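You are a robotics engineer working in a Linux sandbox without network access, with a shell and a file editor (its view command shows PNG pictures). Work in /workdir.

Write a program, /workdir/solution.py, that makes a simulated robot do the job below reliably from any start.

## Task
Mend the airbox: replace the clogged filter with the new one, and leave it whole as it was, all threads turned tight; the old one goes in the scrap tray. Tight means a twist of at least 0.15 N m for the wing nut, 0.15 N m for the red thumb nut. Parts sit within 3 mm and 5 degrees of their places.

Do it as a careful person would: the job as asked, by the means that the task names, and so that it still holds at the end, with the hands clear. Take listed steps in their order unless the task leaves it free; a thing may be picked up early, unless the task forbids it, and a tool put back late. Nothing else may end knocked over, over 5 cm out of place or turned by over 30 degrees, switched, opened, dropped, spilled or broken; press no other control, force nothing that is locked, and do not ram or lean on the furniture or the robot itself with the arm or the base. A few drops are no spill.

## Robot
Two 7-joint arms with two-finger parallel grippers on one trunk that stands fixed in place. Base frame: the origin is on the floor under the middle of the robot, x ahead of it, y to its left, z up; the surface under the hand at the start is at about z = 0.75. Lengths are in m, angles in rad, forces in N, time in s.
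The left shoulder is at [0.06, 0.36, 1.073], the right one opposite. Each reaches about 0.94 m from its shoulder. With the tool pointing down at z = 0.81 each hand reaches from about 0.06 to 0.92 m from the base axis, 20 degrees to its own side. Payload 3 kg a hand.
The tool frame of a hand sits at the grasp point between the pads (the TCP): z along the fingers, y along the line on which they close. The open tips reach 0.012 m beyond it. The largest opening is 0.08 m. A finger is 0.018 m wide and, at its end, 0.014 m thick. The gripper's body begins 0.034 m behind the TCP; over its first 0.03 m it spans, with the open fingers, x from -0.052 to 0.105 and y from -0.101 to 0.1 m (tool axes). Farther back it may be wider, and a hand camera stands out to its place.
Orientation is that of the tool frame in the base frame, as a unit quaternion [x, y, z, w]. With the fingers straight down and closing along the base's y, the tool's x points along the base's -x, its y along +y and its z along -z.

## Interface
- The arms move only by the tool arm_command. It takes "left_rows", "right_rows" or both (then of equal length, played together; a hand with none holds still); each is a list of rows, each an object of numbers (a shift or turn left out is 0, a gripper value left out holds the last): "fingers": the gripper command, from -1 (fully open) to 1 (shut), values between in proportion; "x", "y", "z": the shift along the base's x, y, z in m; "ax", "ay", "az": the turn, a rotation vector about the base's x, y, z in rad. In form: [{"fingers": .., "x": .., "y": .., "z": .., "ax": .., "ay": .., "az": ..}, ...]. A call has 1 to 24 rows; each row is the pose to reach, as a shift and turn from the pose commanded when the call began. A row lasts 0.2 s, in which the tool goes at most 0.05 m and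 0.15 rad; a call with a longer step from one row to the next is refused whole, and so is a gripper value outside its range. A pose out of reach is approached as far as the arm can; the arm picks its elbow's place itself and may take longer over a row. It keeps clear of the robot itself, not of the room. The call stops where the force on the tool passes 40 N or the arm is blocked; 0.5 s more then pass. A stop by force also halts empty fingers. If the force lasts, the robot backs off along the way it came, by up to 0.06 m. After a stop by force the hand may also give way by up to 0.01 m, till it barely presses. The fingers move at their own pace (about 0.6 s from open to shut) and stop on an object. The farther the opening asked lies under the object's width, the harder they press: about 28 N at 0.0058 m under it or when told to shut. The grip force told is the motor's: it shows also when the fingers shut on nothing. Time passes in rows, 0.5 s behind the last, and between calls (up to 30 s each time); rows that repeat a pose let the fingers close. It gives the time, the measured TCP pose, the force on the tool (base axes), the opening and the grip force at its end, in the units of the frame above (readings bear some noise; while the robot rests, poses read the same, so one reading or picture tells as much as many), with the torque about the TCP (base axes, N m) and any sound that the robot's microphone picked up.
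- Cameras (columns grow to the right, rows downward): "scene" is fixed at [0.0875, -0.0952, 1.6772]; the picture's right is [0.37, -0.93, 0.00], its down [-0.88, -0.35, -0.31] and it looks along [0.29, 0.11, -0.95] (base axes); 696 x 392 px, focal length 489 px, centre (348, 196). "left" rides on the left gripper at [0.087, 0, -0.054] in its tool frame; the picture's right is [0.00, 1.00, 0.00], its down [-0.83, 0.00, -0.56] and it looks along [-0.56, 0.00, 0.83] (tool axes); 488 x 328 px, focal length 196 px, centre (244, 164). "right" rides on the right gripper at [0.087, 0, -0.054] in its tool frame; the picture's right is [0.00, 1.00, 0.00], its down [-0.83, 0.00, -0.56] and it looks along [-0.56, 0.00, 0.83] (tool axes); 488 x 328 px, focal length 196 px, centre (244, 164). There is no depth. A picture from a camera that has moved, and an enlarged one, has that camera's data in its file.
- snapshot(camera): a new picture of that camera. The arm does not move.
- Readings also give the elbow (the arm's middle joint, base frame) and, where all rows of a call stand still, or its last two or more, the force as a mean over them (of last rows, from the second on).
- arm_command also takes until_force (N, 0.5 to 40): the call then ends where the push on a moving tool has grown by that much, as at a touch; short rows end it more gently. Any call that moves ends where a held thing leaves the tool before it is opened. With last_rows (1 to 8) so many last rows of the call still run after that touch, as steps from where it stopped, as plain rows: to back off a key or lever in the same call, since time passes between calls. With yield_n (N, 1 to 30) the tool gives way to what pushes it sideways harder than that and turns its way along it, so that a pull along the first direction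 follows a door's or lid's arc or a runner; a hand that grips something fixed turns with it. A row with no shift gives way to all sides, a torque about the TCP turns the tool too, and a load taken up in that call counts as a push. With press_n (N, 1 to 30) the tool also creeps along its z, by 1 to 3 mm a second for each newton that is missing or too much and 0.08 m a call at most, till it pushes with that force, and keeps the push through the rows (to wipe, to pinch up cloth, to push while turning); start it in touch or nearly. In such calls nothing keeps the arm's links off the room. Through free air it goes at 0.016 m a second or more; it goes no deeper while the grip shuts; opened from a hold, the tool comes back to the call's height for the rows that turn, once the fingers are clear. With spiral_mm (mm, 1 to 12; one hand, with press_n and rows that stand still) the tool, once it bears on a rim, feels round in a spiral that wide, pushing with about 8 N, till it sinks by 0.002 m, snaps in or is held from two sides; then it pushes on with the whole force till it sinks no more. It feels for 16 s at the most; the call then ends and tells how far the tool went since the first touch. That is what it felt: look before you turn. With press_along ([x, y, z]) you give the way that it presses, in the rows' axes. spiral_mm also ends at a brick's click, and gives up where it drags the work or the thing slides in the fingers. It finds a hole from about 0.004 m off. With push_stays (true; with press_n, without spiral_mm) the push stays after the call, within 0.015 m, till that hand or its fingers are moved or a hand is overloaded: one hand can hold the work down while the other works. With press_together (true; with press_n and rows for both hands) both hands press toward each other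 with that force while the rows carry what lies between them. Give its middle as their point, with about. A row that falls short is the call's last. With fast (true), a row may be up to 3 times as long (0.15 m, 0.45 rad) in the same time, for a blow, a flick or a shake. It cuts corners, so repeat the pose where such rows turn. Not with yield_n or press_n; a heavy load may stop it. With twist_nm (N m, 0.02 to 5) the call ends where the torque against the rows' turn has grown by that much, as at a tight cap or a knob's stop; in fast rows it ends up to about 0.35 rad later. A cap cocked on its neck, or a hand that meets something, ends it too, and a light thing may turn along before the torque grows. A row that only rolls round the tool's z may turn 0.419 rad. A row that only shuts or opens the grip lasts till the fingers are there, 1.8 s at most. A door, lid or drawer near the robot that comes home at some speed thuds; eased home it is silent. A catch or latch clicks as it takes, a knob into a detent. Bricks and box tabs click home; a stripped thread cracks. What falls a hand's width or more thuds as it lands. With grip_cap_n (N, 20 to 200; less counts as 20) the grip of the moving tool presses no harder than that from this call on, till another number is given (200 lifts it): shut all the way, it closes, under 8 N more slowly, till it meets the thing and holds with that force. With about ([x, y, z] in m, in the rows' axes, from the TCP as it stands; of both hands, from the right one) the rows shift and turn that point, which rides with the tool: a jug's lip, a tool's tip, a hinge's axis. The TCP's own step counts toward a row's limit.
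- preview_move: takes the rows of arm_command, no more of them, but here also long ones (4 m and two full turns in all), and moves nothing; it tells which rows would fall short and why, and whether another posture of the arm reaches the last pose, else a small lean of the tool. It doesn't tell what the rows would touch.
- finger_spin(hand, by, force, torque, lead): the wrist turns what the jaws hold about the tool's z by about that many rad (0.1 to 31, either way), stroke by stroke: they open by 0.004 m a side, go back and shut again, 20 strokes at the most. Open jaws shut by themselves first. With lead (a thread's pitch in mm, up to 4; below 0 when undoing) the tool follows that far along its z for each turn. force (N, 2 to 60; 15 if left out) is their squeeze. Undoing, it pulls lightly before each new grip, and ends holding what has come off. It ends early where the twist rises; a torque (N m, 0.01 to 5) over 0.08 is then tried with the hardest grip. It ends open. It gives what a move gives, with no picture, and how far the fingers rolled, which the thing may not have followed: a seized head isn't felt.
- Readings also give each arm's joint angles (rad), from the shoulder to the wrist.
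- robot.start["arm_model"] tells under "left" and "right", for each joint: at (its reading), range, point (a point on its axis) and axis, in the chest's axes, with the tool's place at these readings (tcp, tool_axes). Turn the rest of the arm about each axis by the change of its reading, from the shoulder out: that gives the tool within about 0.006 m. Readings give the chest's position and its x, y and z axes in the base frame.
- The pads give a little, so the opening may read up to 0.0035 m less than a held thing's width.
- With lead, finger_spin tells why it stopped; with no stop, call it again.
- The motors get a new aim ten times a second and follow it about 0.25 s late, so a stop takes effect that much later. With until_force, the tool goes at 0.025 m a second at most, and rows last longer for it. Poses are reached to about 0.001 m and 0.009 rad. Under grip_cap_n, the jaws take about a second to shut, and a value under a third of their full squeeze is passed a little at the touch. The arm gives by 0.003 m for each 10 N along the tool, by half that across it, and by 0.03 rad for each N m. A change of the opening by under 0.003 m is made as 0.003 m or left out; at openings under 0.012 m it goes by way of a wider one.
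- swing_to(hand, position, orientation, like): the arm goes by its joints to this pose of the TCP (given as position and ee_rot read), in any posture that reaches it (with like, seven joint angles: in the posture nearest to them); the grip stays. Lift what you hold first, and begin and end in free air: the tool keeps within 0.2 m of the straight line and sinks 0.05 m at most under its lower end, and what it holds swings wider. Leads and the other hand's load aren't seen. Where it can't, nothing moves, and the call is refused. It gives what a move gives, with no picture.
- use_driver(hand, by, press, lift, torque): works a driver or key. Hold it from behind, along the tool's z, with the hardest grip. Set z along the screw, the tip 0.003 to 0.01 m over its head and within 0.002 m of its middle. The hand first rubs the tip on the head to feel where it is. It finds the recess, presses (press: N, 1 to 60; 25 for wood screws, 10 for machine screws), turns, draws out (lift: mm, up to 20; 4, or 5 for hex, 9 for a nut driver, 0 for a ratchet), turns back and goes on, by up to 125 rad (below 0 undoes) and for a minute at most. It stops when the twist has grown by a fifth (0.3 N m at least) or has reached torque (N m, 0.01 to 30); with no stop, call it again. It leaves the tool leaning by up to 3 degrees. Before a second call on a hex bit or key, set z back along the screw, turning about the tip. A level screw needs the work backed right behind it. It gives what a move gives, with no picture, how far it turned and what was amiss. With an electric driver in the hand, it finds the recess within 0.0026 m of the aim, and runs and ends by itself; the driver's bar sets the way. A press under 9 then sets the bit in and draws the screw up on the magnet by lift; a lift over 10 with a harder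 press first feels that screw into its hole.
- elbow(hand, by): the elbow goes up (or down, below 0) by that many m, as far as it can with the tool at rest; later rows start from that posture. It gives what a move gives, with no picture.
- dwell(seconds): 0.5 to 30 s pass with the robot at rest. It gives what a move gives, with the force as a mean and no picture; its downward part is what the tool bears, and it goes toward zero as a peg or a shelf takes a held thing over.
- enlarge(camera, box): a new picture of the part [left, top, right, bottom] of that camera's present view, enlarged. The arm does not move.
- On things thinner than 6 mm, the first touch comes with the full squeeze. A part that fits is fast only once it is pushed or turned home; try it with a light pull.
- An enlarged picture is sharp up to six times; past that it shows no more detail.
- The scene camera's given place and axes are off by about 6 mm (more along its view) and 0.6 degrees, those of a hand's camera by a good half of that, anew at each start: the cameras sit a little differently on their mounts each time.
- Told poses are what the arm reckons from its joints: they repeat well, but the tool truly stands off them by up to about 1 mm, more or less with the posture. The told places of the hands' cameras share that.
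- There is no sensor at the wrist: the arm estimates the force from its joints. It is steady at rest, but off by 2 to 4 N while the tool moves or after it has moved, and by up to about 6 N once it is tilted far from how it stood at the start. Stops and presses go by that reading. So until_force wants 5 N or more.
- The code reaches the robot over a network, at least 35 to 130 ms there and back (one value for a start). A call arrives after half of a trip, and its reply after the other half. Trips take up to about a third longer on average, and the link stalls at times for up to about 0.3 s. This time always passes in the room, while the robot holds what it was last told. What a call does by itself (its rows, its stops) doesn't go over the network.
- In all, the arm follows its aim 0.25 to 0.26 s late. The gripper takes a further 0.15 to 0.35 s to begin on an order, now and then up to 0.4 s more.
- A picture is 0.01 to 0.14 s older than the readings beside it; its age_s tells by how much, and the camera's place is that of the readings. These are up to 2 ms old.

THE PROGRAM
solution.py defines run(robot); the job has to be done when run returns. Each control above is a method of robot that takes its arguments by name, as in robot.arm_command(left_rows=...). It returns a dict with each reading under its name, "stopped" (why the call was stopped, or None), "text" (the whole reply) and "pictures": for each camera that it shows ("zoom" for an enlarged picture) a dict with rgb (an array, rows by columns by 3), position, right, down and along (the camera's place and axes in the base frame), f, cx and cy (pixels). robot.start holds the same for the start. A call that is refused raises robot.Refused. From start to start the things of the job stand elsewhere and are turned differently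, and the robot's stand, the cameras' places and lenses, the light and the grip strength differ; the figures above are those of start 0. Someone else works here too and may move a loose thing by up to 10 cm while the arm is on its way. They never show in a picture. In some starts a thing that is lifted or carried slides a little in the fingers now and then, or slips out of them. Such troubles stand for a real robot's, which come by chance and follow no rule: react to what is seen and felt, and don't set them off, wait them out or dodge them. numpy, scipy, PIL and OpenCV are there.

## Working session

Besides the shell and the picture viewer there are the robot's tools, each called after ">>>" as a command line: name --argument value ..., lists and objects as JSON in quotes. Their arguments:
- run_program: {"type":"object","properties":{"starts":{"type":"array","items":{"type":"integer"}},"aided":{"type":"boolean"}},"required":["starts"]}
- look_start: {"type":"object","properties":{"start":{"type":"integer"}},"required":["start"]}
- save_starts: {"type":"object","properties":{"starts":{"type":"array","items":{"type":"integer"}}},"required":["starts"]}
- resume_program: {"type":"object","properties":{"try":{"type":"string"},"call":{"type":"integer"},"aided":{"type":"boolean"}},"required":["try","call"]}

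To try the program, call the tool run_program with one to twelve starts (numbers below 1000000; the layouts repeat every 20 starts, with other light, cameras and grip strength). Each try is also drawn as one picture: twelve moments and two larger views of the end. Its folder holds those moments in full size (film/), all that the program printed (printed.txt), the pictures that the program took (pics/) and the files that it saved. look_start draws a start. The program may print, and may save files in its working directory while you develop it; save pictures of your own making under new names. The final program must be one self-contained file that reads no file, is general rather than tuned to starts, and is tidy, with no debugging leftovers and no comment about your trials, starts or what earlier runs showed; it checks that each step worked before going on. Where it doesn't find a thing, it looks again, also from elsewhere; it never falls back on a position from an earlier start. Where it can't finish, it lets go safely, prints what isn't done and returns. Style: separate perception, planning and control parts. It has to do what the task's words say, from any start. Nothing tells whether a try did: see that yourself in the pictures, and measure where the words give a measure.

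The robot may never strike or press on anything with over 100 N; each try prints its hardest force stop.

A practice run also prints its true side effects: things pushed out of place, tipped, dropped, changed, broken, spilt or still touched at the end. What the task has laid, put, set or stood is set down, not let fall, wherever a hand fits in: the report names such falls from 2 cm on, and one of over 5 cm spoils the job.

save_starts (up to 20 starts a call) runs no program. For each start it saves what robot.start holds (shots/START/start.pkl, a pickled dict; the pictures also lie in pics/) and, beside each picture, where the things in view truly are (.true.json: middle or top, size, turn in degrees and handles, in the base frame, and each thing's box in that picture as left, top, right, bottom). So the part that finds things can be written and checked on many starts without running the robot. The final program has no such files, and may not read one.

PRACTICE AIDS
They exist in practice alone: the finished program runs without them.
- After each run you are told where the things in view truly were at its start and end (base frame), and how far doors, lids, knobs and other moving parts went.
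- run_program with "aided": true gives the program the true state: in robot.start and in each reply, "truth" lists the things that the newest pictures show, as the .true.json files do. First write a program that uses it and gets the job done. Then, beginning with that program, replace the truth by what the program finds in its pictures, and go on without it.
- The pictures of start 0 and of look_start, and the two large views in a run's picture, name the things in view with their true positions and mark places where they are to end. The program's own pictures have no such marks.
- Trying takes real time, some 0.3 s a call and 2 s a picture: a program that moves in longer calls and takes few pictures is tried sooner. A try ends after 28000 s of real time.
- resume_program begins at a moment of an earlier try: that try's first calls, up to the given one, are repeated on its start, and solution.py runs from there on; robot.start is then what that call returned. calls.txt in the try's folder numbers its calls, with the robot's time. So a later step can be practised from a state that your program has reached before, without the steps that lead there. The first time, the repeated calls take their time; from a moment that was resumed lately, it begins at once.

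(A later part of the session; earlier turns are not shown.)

```bash
cd /workdir && grep -n -i "start [0-9]\|trial\|earlier run\|debug\|truth\|aided\|open(\|pickle\|imwrite\|TODO\|SPY\|note(" solution.py; grep -n "print(" solution.py; grep -n "^# \|^class \|^def run" solution.py
```

```text
1741:                print(f"The {part.name} has slipped out of the fingers.")
1945:        print(f"Looking for the {thing.name}.")
2684:                print(f"The {nut.name} bears {twist:.2f} N m.")
2737:            print(f"Stopped: {trouble}.")
2739:        print(f"Not done: {'; '.join(self.undone)}." if self.undone else "The airbox is mended.")
17:# ----------------------------------------------------------------------------
18:# Geometry
19:# ----------------------------------------------------------------------------
35:class Pose:
85:# ----------------------------------------------------------------------------
86:# Part models: solids, and the edges that they show in a picture
87:# ----------------------------------------------------------------------------
122:class Cylinder:
148:class Box:
163:class Model:
331:# ----------------------------------------------------------------------------
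332:# Perception
333:# ----------------------------------------------------------------------------
340:class View:
759:class Camera:
777:# ----------------------------------------------------------------------------
778:# Planning. A place of the hand is (x, y, z, yaw, pitch).
779:# ----------------------------------------------------------------------------
802:# The motorbike's crash bar, from the bench's front left corner; heights are over the bench.
809:class Thing:
825:class Part(Thing):
856:class Slope:
865:class World:
1542:# ----------------------------------------------------------------------------
1543:# Control
1544:# ----------------------------------------------------------------------------
1552:class Failure(Exception):
1556:class Blocked(Failure):
1563:class Lost(Failure):
1571:class Slipped(Exception):
1584:class Arm:
1716:class Pilot:
1820:# ----------------------------------------------------------------------------
1821:# Looking: where the camera goes, and what its pictures tell about the world
1822:# ----------------------------------------------------------------------------
1829:class Eyes:
2083:# ----------------------------------------------------------------------------
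2084:# Handling: taking parts, setting them down and fitting them
2085:# ----------------------------------------------------------------------------
2090:class Hand:
2260:class Handler(Hand):
2468:# ----------------------------------------------------------------------------
2469:# Threads
2470:# ----------------------------------------------------------------------------
2478:class Spanner:
2641:# ----------------------------------------------------------------------------
2642:# The job
2643:# ----------------------------------------------------------------------------
2646:class Job:
2744:def run(robot):
```

```bash
cd /workdir && sed -n 2468,2750p solution.py; cp solution.py /tmp/solution_088.py; rm -rf /tmp/src_088; cp -r src /tmp/src_088
```

```text
# ----------------------------------------------------------------------------
# Threads
# ----------------------------------------------------------------------------

PITCH = 0.001 / (2 * np.pi)  # metres that a nut travels for each radian
LOOSE = 0.0062  # how high a nut lies over its seat when it is off the thread
SEATED = 0.0035  # the most that a seated nut may seem to stand over its seat
TIGHT = 0.15


class Spanner:
    """Turns nuts with the fingers. The box stands loose on the bench, so the hand leans on it while it twists hard."""

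    def __init__(self, handler):
        self.handler, self.eyes, self.arm, self.world = handler, handler.eyes, handler.arm, handler.world

    def reach(self, nut):
        """Bring the fingers round the nut. The wing nut is turned by its hub, with the wings between the fingers."""
        self.handler.reach_for(nut, [], np.pi / 2 * nut.flat_sided)

    def grip_point(self, nut, rise):
        return np.r_[nut.pose.p[:2], self.world.seat(nut).p[2] + nut.grip_z + np.clip(rise, 0, LOOSE)]

    def stroke(self, nut, way):
        """The hand's yaw at the start of the next stroke, and its sweep; way is 1 to undo, -1 to do up."""
        arm = self.arm
        if not nut.flat_sided:
            return arm.middle_yaw - 2 * way, 4.0 * way
        start = arm.middle_yaw - 0.8 * way
        start += wrap(arm.aim_yaw - start, np.pi)
        return start, arm.middle_yaw + way * np.pi / 2 - start

    def leave(self, nut):
        """Let go of the nut, and see where the box and the nut now are.

        Gives its rise, which is endless if it is off its stud.
        """
        arm = self.arm
        arm.grip(nut.ready)
        arm.rise(HOVER)
        yaw = arm.aim_yaw + np.pi / 2
        self.eyes.check_box()
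        nut.pose = Pose.level(*nut.pose.p, yaw)
        for _ in range(3):
            self.handler.hover_over(nut)
            rise = self.eyes.rise_of(nut)
            if rise is not None:
                return rise
            self.eyes.hunt(nut)
            if nut not in self.world.inside:
                return np.inf
        raise Failure(f"the {nut.name} is not seen on its stud")

    def pull(self):
        """The force that it takes to raise the gripped nut a little."""
        arm = self.arm
        before = arm.push
        arm.rise(0.004, 0.002)
        force = before - arm.push
        arm.rise(-0.004, 0.002)
        return force

    def unscrew(self, nut):
        """Turn the nut through the thread's whole length, until it looks and feels loose on its stud."""
        arm = self.arm
        for attempt in range(4):
            self.reach(nut)
            rise, (start, sweep) = 0.0, self.stroke(nut, 1)
            going = (arm.regrip(nut.ready, self.grip_point(nut, rise), start)
                     and arm.twist_through([0.0] + steps(0, 0.6, 0.08) + steps(0.6, sweep, 0.3), 15))
            arm.ease_off()
            while going and (rise := rise + sweep * PITCH) < LOOSE + 6 * PITCH:
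                start, sweep = self.stroke(nut, 1)
                going = arm.regrip(nut.ready, self.grip_point(nut, rise + 2 * PITCH), start, sweep)
            pull = self.pull() if going else np.inf
            if self.leave(nut) > LOOSE - 0.002 and (pull < 5 + 0.5 * attempt or nut not in self.world.inside):
                return
        raise Failure(f"the {nut.name} does not come loose")

    def run_down(self, nut, rise, until):
        """Spin the free nut down to that rise, or until it resists. False if a stroke was stopped."""
        arm, felt = self.arm, []
        while rise > until + 0.3 * PITCH and not (len(felt) > 2 and min(felt[-2:]) > np.median(felt[:-2]) + 0.18):
            start, sweep = self.stroke(nut, -1)
            sweep = max(sweep, (until - rise) / PITCH)
            point = self.grip_point(nut, rise - 2 * PITCH)
            if rise < LOOSE - 2 * PITCH:
                going = arm.regrip(nut.ready, point, start, sweep, lean=4)
            else:
                going = arm.regrip(nut.ready, point, start) and arm.twist_through([0.0] + steps(0, sweep, 0.25), 6)
            if not going:
                return False
            rise += sweep * PITCH
            felt.append(arm.felt_twist())
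        arm.ease_off()
        return True

    def idle_twists(self, nut):
        """What the twist reads while the open hand rolls as it does in tightening."""
        arm, felt = self.arm, []
        arm.grip(nut.ready)
        for _ in range(6):
            arm.twist_through([-0.08] * 2)
            felt.append(arm.felt_twist())
        arm.roll(arm.aim_yaw + 0.48)
        return felt

    def take_hold(self, nut, rise):
        """Grip the nut afresh for tightening. Gives how far the hand can then roll."""
        self.arm.ease_off()
        start, sweep = self.stroke(nut, -1)
        self.arm.regrip(nut.ready, self.grip_point(nut, rise), start)
        return 0.4 - sweep

    def tighten(self, nut, rise):
        """Turn the nut in small steps until it resists. Gives the twist that it then bears."""
        arm, idle = self.arm, self.idle_twists(nut)
        felt, twists, zero, left = [], np.zeros(4), np.median(idle), 0.0
        while rise > -8 * PITCH and np.sum(twists > 0.1) < 20 and twists[-4:].mean() < (0.27 if nut.flat_sided else 0.19):
            if left <= 0:
                left = self.take_hold(nut, rise)
            angle = 0.07 if twists[-1] > 0.08 else 0.14
            if not arm.twist_through([-angle] * 2, 11):
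                break
            rise, left = rise - angle * PITCH, left - angle
            felt.append(arm.felt_twist())
            zero = np.median(idle + felt[:-8])
            twists = np.r_[np.zeros(4), felt - zero]
            if arm.pose.p[2] < self.grip_point(nut, rise)[2] - 0.002:
                if not nut.flat_sided and twists[-3:].mean() > 0.08:
                    break
                left = 0.0
        twist = twists[-4:].mean()
        if not nut.flat_sided and twist < 0.26:
            twist = max(twist, self.wring(nut, zero))
        arm.ease_off()
        return twist

    def wring(self, nut, zero):
        """The last of the turn for a round nut.

        The pads pass on more twist the less the hand leans, and most in a brisk roll.
        """
        arm, twists = self.arm, []
        self.take_hold(nut, 0.0)
        for lean in (8, 7, 6, 5, 4, 3, 3):
            arm.twist_through([-0.08] * 2, lean)
            twists.append(arm.felt_twist() - zero)
            if len(twists) > 3 and np.mean(twists[-4:]) > 0.25:
                break
        else:
            arm.twist_through([-0.25] * 2, 4)
        return np.mean(twists[-4:])

    def screw_down(self, nut):
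        """Gives the twist that the nut was tightened to, or None if it has to be put on its stud again."""
        rise, margin = LOOSE, 3.5 * PITCH
        for _ in range(4):
            self.reach(nut)
            twist = self.tighten(nut, min(rise, margin)) if self.run_down(nut, rise, margin) else 0.0
            rise, margin = max(self.leave(nut), 0.0), 16 * PITCH
            if nut not in self.world.inside:
                return None
            if twist > TIGHT + 0.02:
                if rise < SEATED:
                    return twist
                self.unscrew(nut)
                return None
        if rise > SEATED:
            raise Failure(f"the {nut.name} does not screw down")
        return twist


# ----------------------------------------------------------------------------
# The job
# ----------------------------------------------------------------------------


class Job:
    """The right hand does the work; the left one waits aside until it has to fetch something."""

    def __init__(self, robot):
        self.robot, self.world = robot, World()
        right, left = (Pilot(Arm(robot, side), self.world) for side in ("right", "left"))
        self.handler = Handler(Eyes(Camera(robot, "right"), right), Hand(left))
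        self.spanner = Spanner(self.handler)
        self.undone = []

    def get_ready(self):
        """Take the left arm out of the way, and look the bench over."""
        left = self.handler.helper.arm
        left.move(np.r_[left.aim.p[:2], RESTS["left"][2], left.aim_yaw, 0])
        left.move(RESTS["left"])
        self.handler.eyes.survey()

    def take_off(self, part):
        if part in self.world.nuts:
            self.spanner.unscrew(part)
        if part is self.world.cover:  # it needs much room, and the camera sees little past it
            self.handler.eyes.look_round(part.middle, np.inf)
        self.handler.set_aside(part)

    def scrap(self, part):
        self.handler.carry(part, self.handler.scrap)

    def put_on(self, part):
        self.handler.carry(part, self.handler.install)

    def screw_on(self, nut):
        for _ in range(3):
            self.put_on(nut)
            home = self.world.housing.pose
            twist = self.spanner.screw_down(nut)
            if nut in self.world.thumb_nuts:
                self.handler.put_box_back(home)
            if twist is not None:
                print(f"The {nut.name} bears {twist:.2f} N m.")
                if twist < TIGHT:
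                    self.undone.append(f"tighten the {nut.name}")
                return
        raise Failure(f"the {nut.name} does not take its thread")

    def recover(self, nut):
        """Find a nut that may have fallen into the housing, which holds nothing else by now; if so, pour it out."""
        handler = self.handler
        for _ in range(3):
            handler.eyes.check_box()
            if not handler.eyes.sees_in_housing(nut):
                return handler.eyes.hunt(nut)
            nut.pose = Pose(handler.empty_housing())
        raise Failure(f"the {nut.name} does not come out of the housing")

    def steps_off(self, parts):
        """Steps, as (what is to be done, how), that take the parts off the box."""
        return [(f"put the {part.name} in the tray", partial(self.scrap, part)) if part is self.world.old_filter else
                (f"take off the {part.name}", partial(self.take_off, part)) for part in parts]

    def steps_on(self):
        """The steps that make the box whole."""
        world = self.world
        return [(f"fit the {part.name}", partial(self.screw_on if part in world.nuts else self.put_on, part))
                for part in (world.new_filter, world.plate, world.wing_nut, world.cover, *world.thumb_nuts)]

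    def steps(self):
        world = self.world
        off = (*world.thumb_nuts, world.cover, world.wing_nut, world.plate, world.old_filter)
        return [("find the parts", self.get_ready), *self.steps_off(off), *self.steps_on()]

    def steps_after_losing(self, nut):
        """The steps that are left when the nut may lie in the open box: all else has to come out first."""
        world = self.world
        world.inside = [part for part in world.inside if part is not nut]
        off = [part for part in (world.plate, world.old_filter, world.new_filter) if part in world.inside]
        return [*self.steps_off(off), (f"recover the {nut.name}", partial(self.recover, nut)), *self.steps_on()]

    def run(self):
        world, to_do, losses = self.world, self.steps(), 0
        try:
            while to_do:
                try:
                    to_do[0][1]()
                    del to_do[0]
                    if world.old_filter not in world.inside and not world.in_tray(world.old_filter):  # it had to make room
                        to_do = self.steps_off([world.old_filter]) + to_do
                except Lost as loss:
                    if loss.thing is not world.wing_nut or (losses := losses + 1) > 2:
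                        raise
                    to_do = self.steps_after_losing(loss.thing)
        except Exception as trouble:
            print(f"Stopped: {trouble}.")
        self.undone += [words for words, _ in to_do]
        print(f"Not done: {'; '.join(self.undone)}." if self.undone else "The airbox is mended.")
        with suppress(Failure, self.robot.Refused):
            self.handler.withdraw()


def run(robot):
    Job(robot).run()
```

>>> run_program --starts '[195,196,197,198,199,200,202,203,204,205,206,207]'

```text
start 195: the program ran to its end; ended at 1188 s after 723 calls; force stops 0; side effects: none; picture: runs/088_start195/film.png
truly, at the start (base frame, m): air filter housing middle [0.521, -0.105, 0.795], turned -102.0 degrees; new filter middle [0.588, -0.399, 0.779], turned -149.0 degrees; housing cover middle [0.507, -0.102, 0.836], turned -102.0 degrees; red thumb nut middle [0.523, -0.024, 0.833], turned -102.0 degrees; red thumb nut middle [0.491, -0.181, 0.833], turned -102.0 degrees; scrap tray top [0.517, 0.111, 0.754], turned -109.0 degrees; scrap tray middle [0.517, 0.111, 0.765], turned -109.0 degrees; airbox leaflet middle [0.819, -0.091, 0.883], turned -105.0 degrees
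truly, at the end (base frame, m): air filter housing middle [0.525, -0.103, 0.795], turned -103.0 degrees; housing cover middle [0.511, -0.1, 0.836], turned -103.0 degrees; red thumb nut middle [0.529, -0.022, 0.833], turned 134.0 degrees; red thumb nut middle [0.493, -0.178, 0.833], turned -73.0 degrees; clogged filter middle [0.516, 0.11, 0.783], turned -90.0 degrees; scrap tray top [0.517, 0.111, 0.754], turned -109.0 degrees
The wing nut bears 0.29 N m.
The right thumb nut bears 0.21 N m.
The left thumb nut bears 0.28 N m.
The airbox is mended.

start 196: the program ran to its end; ended at 1523 s after 980 calls; force stops 0; side effects: none; picture: runs/088_start196/film.png
truly, at the start (base frame, m): air filter housing middle [0.49, -0.044, 0.795], turned -93.0 degrees; new filter middle [0.447, -0.278, 0.779], turned 117.0 degrees; housing cover middle [0.476, -0.043, 0.836], turned -93.0 degrees; red thumb nut middle [0.481, 0.036, 0.833], turned -93.0 degrees; red thumb nut middle [0.471, -0.123, 0.833], turned -93.0 degrees; scrap tray top [0.487, 0.181, 0.754], turned -99.0 degrees; scrap tray middle [0.487, 0.181, 0.765], turned -99.0 degrees; airbox leaflet middle [0.712, -0.055, 0.883], turned -94.0 degrees
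truly, at the end (base frame, m): air filter housing middle [0.489, -0.043, 0.795], turned -93.0 degrees; housing cover middle [0.476, -0.042, 0.836], turned -93.0 degrees; red thumb nut middle [0.479, 0.038, 0.833], turned 138.0 degrees; red thumb nut middle [0.471, -0.122, 0.833], turned 55.0 degrees; clogged filter middle [0.487, 0.178, 0.783], turned -90.0 degrees; scrap tray top [0.487, 0.181, 0.754], turned -99.0 degrees
Looking for the scrap tray.
Looking for the wing nut.
Looking for the wing nut.
Looking for the wing nut.
The wing nut bears 0.31 N m.
The right thumb nut has slipped out of the fingers.
Looking for the right thumb nut.
Looking for the right thumb nut.
The right thumb nut bears 0.26 N m.
The left thumb nut bears 0.22 N m.
The airbox is mended.

start 197: the program ran to its end; ended at 1133 s after 715 calls; force stops 0; side effects: none; picture: runs/088_start197/film.png
truly, at the start (base frame, m): air filter housing middle [0.399, 0.022, 0.795], turned -94.0 degrees; new filter middle [0.427, -0.254, 0.779], turned -159.0 degrees; housing cover middle [0.385, 0.023, 0.836], turned -94.0 degrees; red thumb nut middle [0.391, 0.103, 0.833], turned -94.0 degrees; red thumb nut middle [0.379, -0.057, 0.833], turned -94.0 degrees; scrap tray top [0.311, 0.214, 0.754], turned -89.0 degrees; airbox leaflet middle [0.661, 0.019, 0.883], turned -100.0 degrees; scrap tray middle [0.311, 0.214, 0.765], turned -89.0 degrees
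truly, at the end (base frame, m): air filter housing middle [0.402, 0.023, 0.795], turned -98.0 degrees; housing cover middle [0.388, 0.025, 0.836], turned -99.0 degrees; red thumb nut middle [0.399, 0.104, 0.833], turned 118.0 degrees; red thumb nut middle [0.377, -0.055, 0.833], turned 110.0 degrees; clogged filter middle [0.311, 0.214, 0.783], turned -90.0 degrees; scrap tray top [0.311, 0.214, 0.754], turned -89.0 degrees
The wing nut bears 0.31 N m.
The right thumb nut bears 0.26 N m.
The left thumb nut bears 0.29 N m.
The airbox is mended.

start 198: the program ran to its end; ended at 1147 s after 728 calls; force stops 0; side effects: none; picture: runs/088_start198/film.png
truly, at the start (base frame, m): air filter housing middle [0.462, -0.004, 0.795], turned -93.0 degrees; new filter middle [0.447, -0.265, 0.779], turned 42.0 degrees; housing cover middle [0.448, -0.004, 0.836], turned -93.0 degrees; red thumb nut middle [0.452, 0.076, 0.833], turned -93.0 degrees; red thumb nut middle [0.443, -0.083, 0.833], turned -93.0 degrees; scrap tray top [0.503, 0.276, 0.754], turned -105.0 degrees; airbox leaflet middle [0.717, -0.009, 0.883], turned -94.0 degrees; scrap tray middle [0.503, 0.276, 0.765], turned -105.0 degrees
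truly, at the end (base frame, m): air filter housing middle [0.461, -0.007, 0.795], turned -90.0 degrees; housing cover middle [0.447, -0.007, 0.836], turned -90.0 degrees; red thumb nut middle [0.447, 0.073, 0.833], turned 178.0 degrees; red thumb nut middle [0.447, -0.087, 0.833], turned 118.0 degrees; clogged filter middle [0.502, 0.277, 0.783], turned -90.0 degrees; scrap tray top [0.503, 0.276, 0.754], turned -105.0 degrees
The wing nut bears 0.29 N m.
The right thumb nut bears 0.33 N m.
The left thumb nut bears 0.27 N m.
The airbox is mended.

start 199: the program ran to its end; ended at 1150 s after 702 calls; force stops 0; side effects: none; picture: runs/088_start199/film.png
truly, at the start (base frame, m): air filter housing middle [0.473, -0.176, 0.795], turned -88.0 degrees; new filter middle [0.404, -0.419, 0.779], turned -12.0 degrees; housing cover middle [0.459, -0.176, 0.836], turned -88.0 degrees; red thumb nut middle [0.456, -0.096, 0.833], turned -88.0 degrees; red thumb nut middle [0.462, -0.256, 0.833], turned -88.0 degrees; scrap tray top [0.506, 0.043, 0.754], turned -64.0 degrees; scrap tray middle [0.506, 0.043, 0.765], turned -64.0 degrees; airbox leaflet middle [0.775, -0.109, 0.883], turned -104.0 degrees
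truly, at the end (base frame, m): air filter housing middle [0.471, -0.178, 0.795], turned -88.0 degrees; housing cover middle [0.457, -0.179, 0.836], turned -88.0 degrees; red thumb nut middle [0.454, -0.099, 0.833], turned -126.0 degrees; red thumb nut middle [0.46, -0.259, 0.833], turned 110.0 degrees; clogged filter middle [0.504, 0.042, 0.783], turned -90.0 degrees; scrap tray top [0.506, 0.043, 0.754], turned -64.0 degrees
The wing nut bears 0.28 N m.
The right thumb nut bears 0.30 N m.
The left thumb nut bears 0.23 N m.
The airbox is mended.

start 200: the program ran to its end; ended at 1156 s after 736 calls; force stops 0; side effects: none; picture: runs/088_start200/film.png
truly, at the start (base frame, m): air filter housing middle [0.377, -0.069, 0.795], turned -103.0 degrees; new filter middle [0.349, -0.277, 0.779], turned -87.0 degrees; housing cover middle [0.363, -0.066, 0.836], turned -103.0 degrees; red thumb nut middle [0.382, 0.012, 0.833], turned -103.0 degrees; red thumb nut middle [0.345, -0.144, 0.833], turned -103.0 degrees; airbox leaflet middle [0.647, -0.074, 0.883], turned -96.0 degrees; scrap tray middle [0.348, 0.138, 0.765], turned -95.0 degrees
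truly, at the end (base frame, m): air filter housing middle [0.376, -0.072, 0.795], turned -104.0 degrees; housing cover middle [0.362, -0.068, 0.836], turned -104.0 degrees; red thumb nut middle [0.382, 0.009, 0.833], turned 105.0 degrees; red thumb nut middle [0.343, -0.146, 0.833], turned 104.0 degrees; clogged filter middle [0.348, 0.137, 0.783], turned -90.0 degrees; scrap tray top [0.348, 0.138, 0.754], turned -95.0 degrees
The wing nut bears 0.32 N m.
The right thumb nut bears 0.25 N m.
The left thumb nut bears 0.30 N m.
The airbox is mended.

start 202: the program ran to its end; ended at 1158 s after 719 calls; force stops 0; side effects: none; picture: runs/088_start202/film.png
truly, at the start (base frame, m): air filter housing middle [0.469, -0.102, 0.795], turned -83.0 degrees; new filter middle [0.507, -0.424, 0.779], turned -100.0 degrees; housing cover middle [0.455, -0.103, 0.836], turned -83.0 degrees; red thumb nut middle [0.445, -0.024, 0.833], turned -83.0 degrees; red thumb nut middle [0.464, -0.183, 0.833], turned -83.0 degrees; scrap tray top [0.423, 0.146, 0.754], turned -64.0 degrees; scrap tray middle [0.423, 0.146, 0.765], turned -64.0 degrees; airbox leaflet middle [0.746, -0.085, 0.883], turned -83.0 degrees
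truly, at the end (base frame, m): air filter housing middle [0.469, -0.099, 0.795], turned -84.0 degrees; housing cover middle [0.455, -0.101, 0.836], turned -83.0 degrees; red thumb nut middle [0.446, -0.021, 0.833], turned 140.0 degrees; red thumb nut middle [0.464, -0.18, 0.833], turned 126.0 degrees; clogged filter middle [0.422, 0.145, 0.783], turned -90.0 degrees; scrap tray top [0.423, 0.146, 0.754], turned -64.0 degrees
The wing nut bears 0.28 N m.
The right thumb nut bears 0.22 N m.
The left thumb nut bears 0.31 N m.
The airbox is mended.

start 203: the program ran to its end; ended at 1294 s after 806 calls; force stops 0; side effects: none; picture: runs/088_start203/film.png
truly, at the start (base frame, m): air filter housing middle [0.369, 0.045, 0.795], turned -92.0 degrees; new filter middle [0.424, -0.173, 0.779], turned 11.0 degrees; housing cover middle [0.355, 0.045, 0.836], turned -92.0 degrees; red thumb nut middle [0.358, 0.125, 0.833], turned -92.0 degrees; red thumb nut middle [0.352, -0.034, 0.833], turned -92.0 degrees; scrap tray top [0.381, 0.297, 0.754], turned -100.0 degrees; airbox leaflet middle [0.6, 0.126, 0.883], turned -83.0 degrees; scrap tray middle [0.381, 0.297, 0.765], turned -100.0 degrees
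truly, at the end (base frame, m): air filter housing middle [0.369, 0.044, 0.795], turned -93.0 degrees; new filter middle [0.355, 0.044, 0.783], turned 38.0 degrees; housing cover middle [0.355, 0.045, 0.836], turned -93.0 degrees; red thumb nut middle [0.359, 0.124, 0.833], turned 118.0 degrees; red thumb nut middle [0.351, -0.035, 0.833], turned 118.0 degrees; clogged filter middle [0.381, 0.297, 0.783], turned -90.0 degrees; scrap tray top [0.381, 0.297, 0.754], turned -100.0 degrees
Looking for the wing nut.
The wing nut bears 0.28 N m.
The right thumb nut bears 0.25 N m.
The left thumb nut bears 0.30 N m.
The airbox is mended.

start 204: the program ran to its end; ended at 1225 s after 756 calls; force stops 0; side effects: none; picture: runs/088_start204/film.png
truly, at the start (base frame, m): air filter housing middle [0.531, 0.0, 0.795], turned -102.0 degrees; new filter middle [0.561, -0.269, 0.779], turned 127.0 degrees; housing cover middle [0.517, 0.003, 0.836], turned -102.0 degrees; red thumb nut middle [0.534, 0.081, 0.833], turned -102.0 degrees; red thumb nut middle [0.5, -0.075, 0.833], turned -102.0 degrees; scrap tray top [0.535, 0.226, 0.754], turned -123.0 degrees; scrap tray middle [0.535, 0.226, 0.765], turned -123.0 degrees; airbox leaflet middle [0.816, -0.068, 0.883], turned -85.0 degrees
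truly, at the end (base frame, m): air filter housing middle [0.524, 0.001, 0.795], turned -108.0 degrees; housing cover middle [0.51, 0.005, 0.836], turned -107.0 degrees; red thumb nut middle [0.535, 0.081, 0.833], turned 94.0 degrees; red thumb nut middle [0.486, -0.071, 0.833], turned 100.0 degrees; clogged filter middle [0.534, 0.227, 0.783], turned -90.0 degrees; scrap tray top [0.535, 0.226, 0.754], turned -123.0 degrees
The wing nut bears 0.29 N m.
Looking for the cover.
The right thumb nut bears 0.27 N m.
The left thumb nut bears 0.38 N m.
The airbox is mended.

start 205: the program ran to its end; ended at 1234 s after 724 calls; force stops 0; side effects: none; picture: runs/088_start205/film.png
truly, at the start (base frame, m): air filter housing middle [0.486, -0.03, 0.795], turned -93.0 degrees; new filter middle [0.572, -0.237, 0.779], turned -133.0 degrees; housing cover middle [0.472, -0.03, 0.836], turned -93.0 degrees; red thumb nut middle [0.476, 0.05, 0.833], turned -93.0 degrees; red thumb nut middle [0.468, -0.11, 0.833], turned -93.0 degrees; scrap tray top [0.502, 0.164, 0.754], turned -84.0 degrees; airbox leaflet middle [0.701, 0.099, 0.883], turned -93.0 degrees; scrap tray middle [0.502, 0.164, 0.765], turned -84.0 degrees
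truly, at the end (base frame, m): air filter housing middle [0.484, -0.029, 0.795], turned -93.0 degrees; housing cover middle [0.47, -0.028, 0.836], turned -94.0 degrees; red thumb nut middle [0.475, 0.052, 0.833], turned -112.0 degrees; red thumb nut middle [0.466, -0.108, 0.833], turned -127.0 degrees; clogged filter middle [0.503, 0.164, 0.783], turned -90.0 degrees; scrap tray top [0.502, 0.164, 0.754], turned -84.0 degrees
The wing nut has slipped out of the fingers.
Looking for the wing nut.
The wing nut bears 0.32 N m.
The right thumb nut bears 0.23 N m.
The left thumb nut bears 0.24 N m.
The airbox is mended.

start 206: the program ran to its end; ended at 1164 s after 727 calls; force stops 0; side effects: none; picture: runs/088_start206/film.png
truly, at the start (base frame, m): air filter housing middle [0.358, -0.081, 0.795], turned -100.0 degrees; new filter middle [0.355, -0.277, 0.779], turned -106.0 degrees; housing cover middle [0.344, -0.079, 0.836], turned -100.0 degrees; red thumb nut middle [0.359, 0.0, 0.833], turned -100.0 degrees; red thumb nut middle [0.33, -0.157, 0.833], turned -100.0 degrees; scrap tray top [0.391, 0.166, 0.754], turned -86.0 degrees; scrap tray middle [0.391, 0.166, 0.765], turned -86.0 degrees; airbox leaflet middle [0.607, -0.136, 0.883], turned -93.0 degrees
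truly, at the end (base frame, m): air filter housing middle [0.354, -0.083, 0.795], turned -102.0 degrees; housing cover middle [0.341, -0.08, 0.836], turned -102.0 degrees; red thumb nut middle [0.357, -0.002, 0.833], turned 101.0 degrees; red thumb nut middle [0.324, -0.159, 0.833], turned -103.0 degrees; clogged filter middle [0.391, 0.165, 0.783], turned -90.0 degrees; scrap tray top [0.391, 0.166, 0.754], turned -86.0 degrees
The wing nut bears 0.28 N m.
The right thumb nut bears 0.33 N m.
The left thumb nut bears 0.22 N m.
The airbox is mended.

start 207: the program ran to its end; ended at 1116 s after 706 calls; force stops 0; side effects: none; picture: runs/088_start207/film.png
truly, at the start (base frame, m): air filter housing middle [0.445, -0.007, 0.795], turned -70.0 degrees; new filter middle [0.383, -0.252, 0.779], turned 170.0 degrees; housing cover middle [0.431, -0.012, 0.836], turned -70.0 degrees; red thumb nut middle [0.405, 0.064, 0.833], turned -70.0 degrees; red thumb nut middle [0.458, -0.087, 0.833], turned -70.0 degrees; scrap tray top [0.474, 0.258, 0.754], turned -92.0 degrees; airbox leaflet middle [0.689, 0.117, 0.883], turned -92.0 degrees; scrap tray middle [0.474, 0.258, 0.765], turned -92.0 degrees
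truly, at the end (base frame, m): air filter housing middle [0.445, -0.01, 0.795], turned -70.0 degrees; housing cover middle [0.432, -0.015, 0.836], turned -70.0 degrees; red thumb nut middle [0.405, 0.061, 0.833], turned 150.0 degrees; red thumb nut middle [0.459, -0.09, 0.833], turned 120.0 degrees; clogged filter middle [0.473, 0.257, 0.783], turned -90.0 degrees; scrap tray top [0.474, 0.258, 0.754], turned -92.0 degrees
The wing nut bears 0.33 N m.
The right thumb nut bears 0.26 N m.
The left thumb nut bears 0.22 N m.
The airbox is mended.
```

```bash
cd /workdir && python3 dev/inner.py 088 && cmp solution.py /tmp/solution_088.py && cmp solution.py runs/088_start195/solution.py && echo same
```

```text
same
```

View /tmp/inner.png

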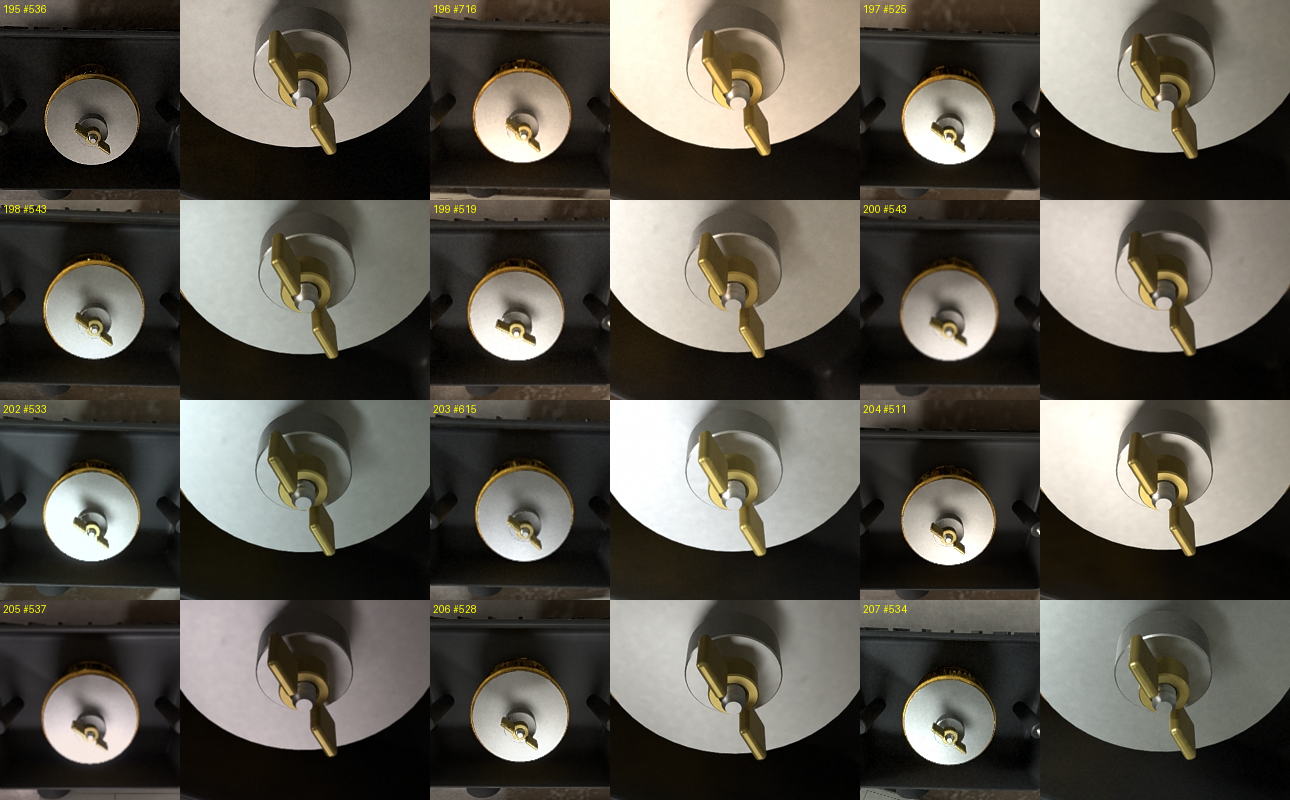

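>>> run_program --starts '[208,209,210,211,212,213,214,215,216,217,218,219]'

```text
start 208: the program ran to its end; ended at 1155 s after 704 calls; force stops 0; side effects: none; picture: runs/089_start208/film.png
truly, at the start (base frame, m): air filter housing middle [0.501, -0.119, 0.795], turned -100.0 degrees; new filter middle [0.567, -0.348, 0.779], turned -44.0 degrees; housing cover middle [0.487, -0.116, 0.836], turned -100.0 degrees; red thumb nut middle [0.501, -0.038, 0.833], turned -100.0 degrees; red thumb nut middle [0.474, -0.195, 0.833], turned -100.0 degrees; scrap tray top [0.48, 0.136, 0.754], turned -76.0 degrees; scrap tray middle [0.48, 0.136, 0.765], turned -76.0 degrees; airbox leaflet middle [0.781, -0.191, 0.883], turned -87.0 degrees
truly, at the end (base frame, m): air filter housing middle [0.501, -0.116, 0.795], turned -97.0 degrees; new filter middle [0.486, -0.115, 0.783], turned -49.0 degrees; housing cover middle [0.487, -0.115, 0.836], turned -97.0 degrees; red thumb nut middle [0.497, -0.035, 0.833], turned 48.0 degrees; red thumb nut middle [0.477, -0.194, 0.833], turned 18.0 degrees; clogged filter middle [0.48, 0.136, 0.783], turned -90.0 degrees; scrap tray top [0.48, 0.136, 0.754], turned -76.0 degrees
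The wing nut bears 0.32 N m.
The right thumb nut bears 0.37 N m.
The left thumb nut bears 0.33 N m.
The airbox is mended.

start 209: the program ran to its end; ended at 1208 s after 705 calls; force stops 0; side effects: none; picture: runs/089_start209/film.png
truly, at the start (base frame, m): air filter housing middle [0.394, -0.027, 0.795], turned -104.0 degrees; new filter middle [0.366, -0.311, 0.779], turned 11.0 degrees; housing cover middle [0.38, -0.024, 0.836], turned -104.0 degrees; red thumb nut middle [0.399, 0.054, 0.833], turned -104.0 degrees; red thumb nut middle [0.361, -0.101, 0.833], turned -104.0 degrees; scrap tray top [0.364, 0.261, 0.754], turned -86.0 degrees; airbox leaflet middle [0.667, -0.066, 0.883], turned -102.0 degrees; scrap tray middle [0.364, 0.261, 0.765], turned -86.0 degrees
truly, at the end (base frame, m): air filter housing middle [0.395, -0.03, 0.795], turned -105.0 degrees; housing cover middle [0.381, -0.026, 0.836], turned -105.0 degrees; red thumb nut middle [0.402, 0.051, 0.833], turned 124.0 degrees; red thumb nut middle [0.36, -0.103, 0.833], turned 109.0 degrees; clogged filter middle [0.365, 0.261, 0.783], turned -90.0 degrees; scrap tray top [0.364, 0.261, 0.754], turned -86.0 degrees
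The wing nut bears 0.28 N m.
The right thumb nut bears 0.29 N m.
The left thumb nut bears 0.35 N m.
The airbox is mended.

start 210: the program ran to its end; ended at 1156 s after 717 calls; force stops 0; side effects: none; picture: runs/089_start210/film.png
truly, at the start (base frame, m): air filter housing middle [0.374, -0.011, 0.795], turned -98.0 degrees; new filter middle [0.393, -0.203, 0.779], turned 155.0 degrees; housing cover middle [0.36, -0.009, 0.836], turned -98.0 degrees; red thumb nut middle [0.371, 0.071, 0.833], turned -98.0 degrees; red thumb nut middle [0.35, -0.088, 0.833], turned -98.0 degrees; scrap tray top [0.43, 0.308, 0.754], turned -99.0 degrees; airbox leaflet middle [0.616, -0.027, 0.883], turned -91.0 degrees; scrap tray middle [0.43, 0.308, 0.765], turned -99.0 degrees
truly, at the end (base frame, m): air filter housing middle [0.364, -0.013, 0.795], turned -109.0 degrees; housing cover middle [0.351, -0.008, 0.836], turned -109.0 degrees; red thumb nut middle [0.376, 0.067, 0.833], turned 96.0 degrees; red thumb nut middle [0.324, -0.084, 0.833], turned 110.0 degrees; clogged filter middle [0.431, 0.307, 0.783], turned -90.0 degrees
The wing nut bears 0.30 N m.
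The right thumb nut bears 0.38 N m.
The left thumb nut bears 0.19 N m.
The airbox is mended.

start 211: the program ran to its end; ended at 1141 s after 712 calls; force stops 1, the hardest at 40 N; side effects: none; picture: runs/089_start211/film.png
truly, at the start (base frame, m): air filter housing middle [0.482, 0.051, 0.795], turned -90.0 degrees; new filter middle [0.549, -0.203, 0.779], turned -144.0 degrees; housing cover middle [0.468, 0.051, 0.836], turned -90.0 degrees; red thumb nut middle [0.467, 0.131, 0.833], turned -90.0 degrees; red thumb nut middle [0.468, -0.029, 0.833], turned -90.0 degrees; scrap tray top [0.447, 0.279, 0.754], turned -106.0 degrees; scrap tray middle [0.447, 0.279, 0.765], turned -106.0 degrees; airbox leaflet middle [0.775, 0.01, 0.883], turned -102.0 degrees
truly, at the end (base frame, m): air filter housing middle [0.483, 0.048, 0.795], turned -95.0 degrees; new filter middle [0.469, 0.05, 0.783], turned -149.0 degrees; housing cover middle [0.468, 0.049, 0.836], turned -95.0 degrees; red thumb nut middle [0.476, 0.129, 0.833], turned 141.0 degrees; red thumb nut middle [0.462, -0.03, 0.833], turned -155.0 degrees; clogged filter middle [0.448, 0.281, 0.783], turned -90.0 degrees; scrap tray top [0.447, 0.279, 0.754], turned -106.0 degrees
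The wing nut bears 0.32 N m.
The right thumb nut bears 0.28 N m.
The left thumb nut bears 0.34 N m.
The airbox is mended.

start 212: the program ran to its end; ended at 1252 s after 802 calls; force stops 0; side effects: none; picture: runs/089_start212/film.png
truly, at the start (base frame, m): air filter housing middle [0.5, -0.082, 0.795], turned -124.0 degrees; new filter middle [0.504, -0.382, 0.779], turned 117.0 degrees; housing cover middle [0.488, -0.074, 0.836], turned -124.0 degrees; red thumb nut middle [0.533, -0.008, 0.833], turned -124.0 degrees; red thumb nut middle [0.443, -0.14, 0.833], turned -124.0 degrees; scrap tray top [0.497, 0.166, 0.754], turned -121.0 degrees; airbox leaflet middle [0.769, 0.023, 0.883], turned -90.0 degrees; scrap tray middle [0.497, 0.166, 0.765], turned -121.0 degrees
truly, at the end (base frame, m): air filter housing middle [0.498, -0.084, 0.795], turned -123.0 degrees; housing cover middle [0.486, -0.077, 0.836], turned -123.0 degrees; red thumb nut middle [0.529, -0.009, 0.833], turned -118.0 degrees; red thumb nut middle [0.442, -0.143, 0.833], turned -151.0 degrees; clogged filter middle [0.497, 0.166, 0.783], turned -90.0 degrees; scrap tray top [0.497, 0.166, 0.754], turned -121.0 degrees
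Looking for the right thumb nut.
The wing nut bears 0.31 N m.
The right thumb nut bears 0.19 N m.
The left thumb nut bears 0.29 N m.
The airbox is mended.

start 213: the program ran to its end; ended at 1180 s after 760 calls; force stops 0; side effects: none; picture: runs/089_start213/film.png
truly, at the start (base frame, m): air filter housing middle [0.515, -0.159, 0.795], turned -91.0 degrees; new filter middle [0.565, -0.421, 0.779], turned 129.0 degrees; housing cover middle [0.501, -0.159, 0.836], turned -91.0 degrees; red thumb nut middle [0.502, -0.079, 0.833], turned -91.0 degrees; red thumb nut middle [0.5, -0.239, 0.833], turned -91.0 degrees; scrap tray top [0.482, 0.077, 0.754], turned -84.0 degrees; scrap tray middle [0.482, 0.077, 0.765], turned -84.0 degrees
truly, at the end (base frame, m): air filter housing middle [0.521, -0.161, 0.795], turned -95.0 degrees; new filter middle [0.507, -0.161, 0.783], turned 140.0 degrees; housing cover middle [0.508, -0.16, 0.836], turned -95.0 degrees; red thumb nut middle [0.514, -0.08, 0.833], turned 19.0 degrees; red thumb nut middle [0.5, -0.24, 0.833], turned 109.0 degrees; clogged filter middle [0.483, 0.077, 0.783], turned -90.0 degrees; scrap tray top [0.482, 0.077, 0.754], turned -84.0 degrees
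Looking for the new filter.
The wing nut bears 0.31 N m.
The right thumb nut bears 0.21 N m.
The left thumb nut bears 0.26 N m.
The airbox is mended.

start 214: the program ran to its end; ended at 1161 s after 713 calls; force stops 1, the hardest at 40 N; side effects: none; picture: runs/089_start214/film.png
truly, at the start (base frame, m): air filter housing middle [0.45, -0.116, 0.795], turned -76.0 degrees; new filter middle [0.361, -0.352, 0.779], turned 61.0 degrees; housing cover middle [0.436, -0.12, 0.836], turned -76.0 degrees; red thumb nut middle [0.417, -0.042, 0.833], turned -76.0 degrees; red thumb nut middle [0.456, -0.197, 0.833], turned -76.0 degrees; scrap tray top [0.408, 0.143, 0.754], turned -101.0 degrees; airbox leaflet middle [0.695, -0.077, 0.883], turned -87.0 degrees; scrap tray middle [0.408, 0.143, 0.765], turned -101.0 degrees
truly, at the end (base frame, m): air filter housing middle [0.451, -0.115, 0.795], turned -79.0 degrees; housing cover middle [0.437, -0.117, 0.836], turned -79.0 degrees; red thumb nut middle [0.422, -0.039, 0.833], turned 131.0 degrees; red thumb nut middle [0.453, -0.196, 0.833], turned 116.0 degrees; clogged filter middle [0.407, 0.144, 0.783], turned -90.0 degrees; scrap tray top [0.408, 0.143, 0.754], turned -101.0 degrees
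The wing nut bears 0.31 N m.
The right thumb nut bears 0.23 N m.
The left thumb nut bears 0.26 N m.
The airbox is mended.

start 215: the program ran to its end; ended at 1285 s after 810 calls; force stops 0; side effects: none; picture: runs/089_start215/film.png
truly, at the start (base frame, m): air filter housing middle [0.521, -0.106, 0.795], turned -102.0 degrees; new filter middle [0.588, -0.399, 0.779], turned -149.0 degrees; housing cover middle [0.507, -0.103, 0.836], turned -102.0 degrees; red thumb nut middle [0.523, -0.024, 0.833], turned -102.0 degrees; red thumb nut middle [0.491, -0.181, 0.833], turned -102.0 degrees; scrap tray top [0.517, 0.111, 0.754], turned -109.0 degrees; scrap tray middle [0.517, 0.111, 0.765], turned -109.0 degrees; airbox leaflet middle [0.819, -0.092, 0.883], turned -105.0 degrees
truly, at the end (base frame, m): air filter housing middle [0.519, -0.104, 0.795], turned -101.0 degrees; new filter middle [0.505, -0.102, 0.783], turned -156.0 degrees; housing cover middle [0.505, -0.102, 0.836], turned -101.0 degrees; red thumb nut middle [0.52, -0.023, 0.833], turned 134.0 degrees; red thumb nut middle [0.491, -0.18, 0.833], turned -106.0 degrees; clogged filter middle [0.516, 0.111, 0.783], turned -90.0 degrees; scrap tray top [0.517, 0.111, 0.754], turned -109.0 degrees
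Looking for the end plate.
The wing nut bears 0.30 N m.
The right thumb nut bears 0.31 N m.
The left thumb nut bears 0.20 N m.
The airbox is mended.

start 216: the program ran to its end; ended at 1356 s after 815 calls; force stops 0; side effects: none; picture: runs/089_start216/film.png
truly, at the start (base frame, m): air filter housing middle [0.49, -0.044, 0.795], turned -93.0 degrees; new filter middle [0.447, -0.278, 0.779], turned 117.0 degrees; housing cover middle [0.476, -0.043, 0.836], turned -93.0 degrees; red thumb nut middle [0.481, 0.036, 0.833], turned -93.0 degrees; red thumb nut middle [0.471, -0.123, 0.833], turned -93.0 degrees; scrap tray top [0.487, 0.181, 0.754], turned -99.0 degrees; airbox leaflet middle [0.712, -0.055, 0.883], turned -94.0 degrees; scrap tray middle [0.487, 0.181, 0.765], turned -99.0 degrees
truly, at the end (base frame, m): air filter housing middle [0.489, -0.041, 0.795], turned -93.0 degrees; new filter middle [0.474, -0.041, 0.783], turned 113.0 degrees; housing cover middle [0.475, -0.041, 0.836], turned -94.0 degrees; red thumb nut middle [0.479, 0.039, 0.833], turned 129.0 degrees; red thumb nut middle [0.47, -0.12, 0.833], turned 115.0 degrees; clogged filter middle [0.486, 0.18, 0.783], turned -90.0 degrees; scrap tray top [0.487, 0.181, 0.754], turned -99.0 degrees
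Looking for the wing nut.
The wing nut bears 0.30 N m.
The right thumb nut bears 0.23 N m.
The left thumb nut bears 0.28 N m.
The airbox is mended.

start 217: the program ran to its end; ended at 1184 s after 730 calls; force stops 0; side effects: none; picture: runs/089_start217/film.png
truly, at the start (base frame, m): air filter housing middle [0.399, 0.022, 0.795], turned -94.0 degrees; new filter middle [0.427, -0.254, 0.779], turned -159.0 degrees; housing cover middle [0.385, 0.023, 0.836], turned -94.0 degrees; red thumb nut middle [0.391, 0.103, 0.833], turned -94.0 degrees; red thumb nut middle [0.379, -0.057, 0.833], turned -94.0 degrees; scrap tray top [0.311, 0.214, 0.754], turned -89.0 degrees; airbox leaflet middle [0.661, 0.019, 0.883], turned -100.0 degrees; scrap tray middle [0.311, 0.214, 0.765], turned -89.0 degrees
truly, at the end (base frame, m): air filter housing middle [0.397, 0.022, 0.795], turned -101.0 degrees; housing cover middle [0.384, 0.025, 0.836], turned -102.0 degrees; red thumb nut middle [0.399, 0.103, 0.833], turned 119.0 degrees; red thumb nut middle [0.368, -0.054, 0.833], turned 107.0 degrees; clogged filter middle [0.311, 0.214, 0.783], turned -90.0 degrees; scrap tray top [0.311, 0.214, 0.754], turned -89.0 degrees
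The wing nut bears 0.27 N m.
The right thumb nut bears 0.31 N m.
The left thumb nut bears 0.26 N m.
The airbox is mended.

start 218: the program ran to its end; ended at 1130 s after 700 calls; force stops 0; side effects: none; picture: runs/089_start218/film.png
truly, at the start (base frame, m): air filter housing middle [0.462, -0.004, 0.795], turned -93.0 degrees; new filter middle [0.447, -0.265, 0.779], turned 42.0 degrees; housing cover middle [0.448, -0.004, 0.836], turned -93.0 degrees; red thumb nut middle [0.452, 0.076, 0.833], turned -93.0 degrees; red thumb nut middle [0.443, -0.084, 0.833], turned -93.0 degrees; scrap tray top [0.503, 0.275, 0.754], turned -105.0 degrees; scrap tray middle [0.503, 0.275, 0.765], turned -105.0 degrees; airbox leaflet middle [0.717, -0.009, 0.883], turned -94.0 degrees
truly, at the end (base frame, m): air filter housing middle [0.447, -0.01, 0.795], turned -101.0 degrees; housing cover middle [0.433, -0.006, 0.836], turned -101.0 degrees; red thumb nut middle [0.449, 0.072, 0.833], turned 165.0 degrees; red thumb nut middle [0.417, -0.085, 0.833], turned 105.0 degrees; clogged filter middle [0.502, 0.278, 0.783], turned -90.0 degrees; scrap tray top [0.503, 0.275, 0.754], turned -105.0 degrees
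The wing nut bears 0.27 N m.
The right thumb nut bears 0.29 N m.
The left thumb nut bears 0.22 N m.
The airbox is mended.

start 219: the program ran to its end; ended at 1134 s after 710 calls; force stops 0; side effects: none; picture: runs/089_start219/film.png
truly, at the start (base frame, m): air filter housing middle [0.473, -0.176, 0.795], turned -88.0 degrees; new filter middle [0.404, -0.419, 0.779], turned -12.0 degrees; housing cover middle [0.459, -0.176, 0.836], turned -88.0 degrees; red thumb nut middle [0.456, -0.096, 0.833], turned -88.0 degrees; red thumb nut middle [0.462, -0.256, 0.833], turned -88.0 degrees; scrap tray top [0.506, 0.044, 0.754], turned -64.0 degrees; scrap tray middle [0.506, 0.044, 0.765], turned -64.0 degrees; airbox leaflet middle [0.776, -0.109, 0.883], turned -104.0 degrees
truly, at the end (base frame, m): air filter housing middle [0.473, -0.18, 0.795], turned -88.0 degrees; housing cover middle [0.459, -0.181, 0.836], turned -88.0 degrees; red thumb nut middle [0.457, -0.1, 0.833], turned 87.0 degrees; red thumb nut middle [0.461, -0.26, 0.833], turned 109.0 degrees; clogged filter middle [0.507, 0.043, 0.783], turned -90.0 degrees; scrap tray top [0.506, 0.044, 0.754], turned -64.0 degrees
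The wing nut bears 0.32 N m.
The right thumb nut bears 0.29 N m.
The left thumb nut bears 0.28 N m.
The airbox is mended.
```

View /workdir/runs/088_start196/film.png

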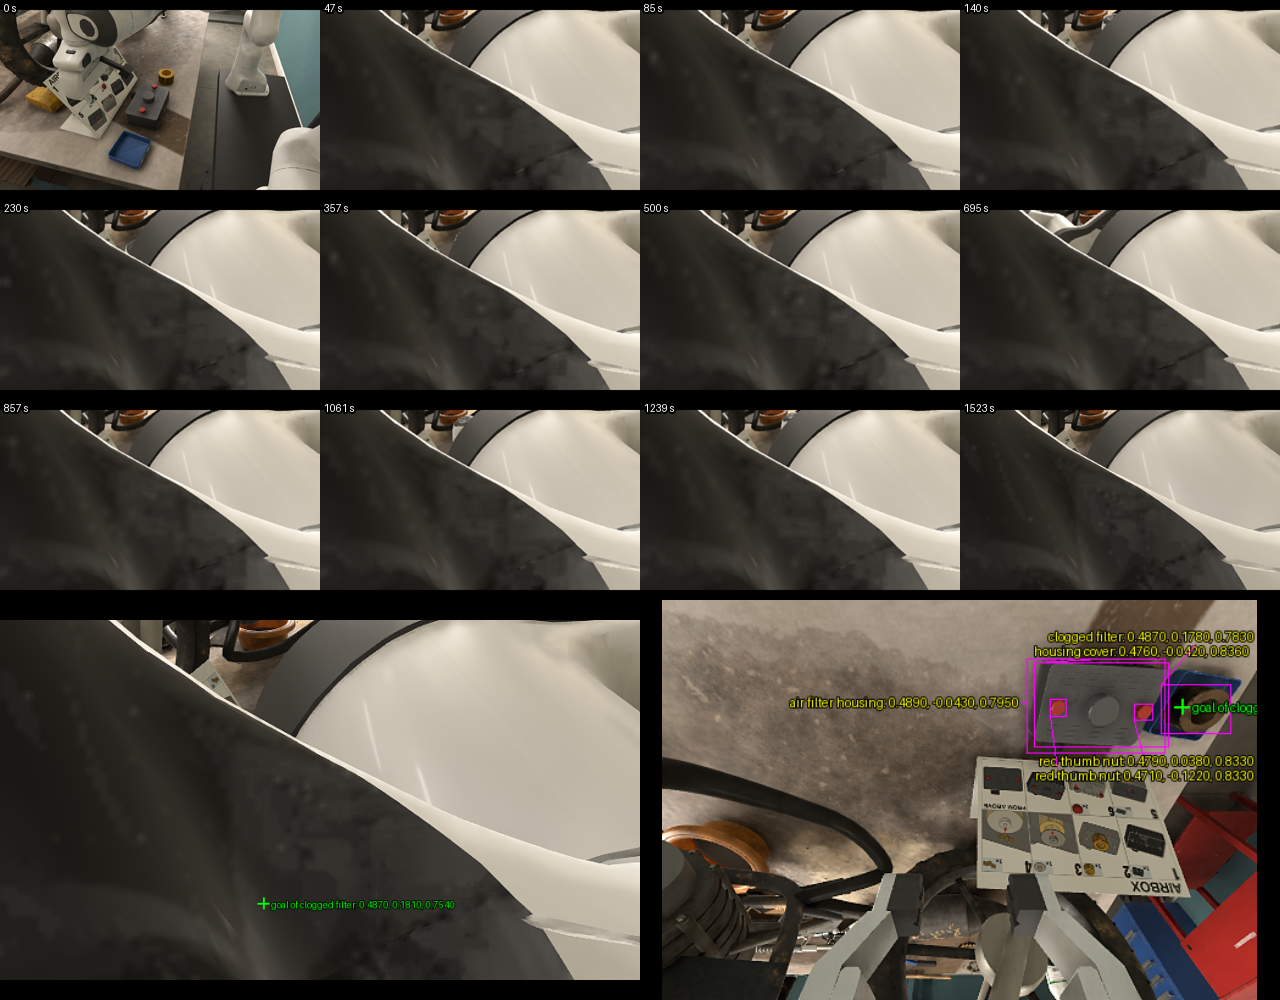

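```bash
cd /workdir && python3 dev/inner.py 089 && cmp solution.py runs/089_start219/solution.py && echo same; for s in 211 214; do echo == $s; head -3 runs/089_start$s/calls.txt | cut -c1-200; grep -n -i "force\b.*stop\|stop" runs/089_start$s/calls.txt | cut -c1-220 | head -20; done
```

```text
same
== 211
1 1.1 s arm_command
2 3.5 s arm_command
3 4.4 s arm_command
== 214
1 1.4 s arm_command
2 5.1 s arm_command
3 5.8 s arm_command
```

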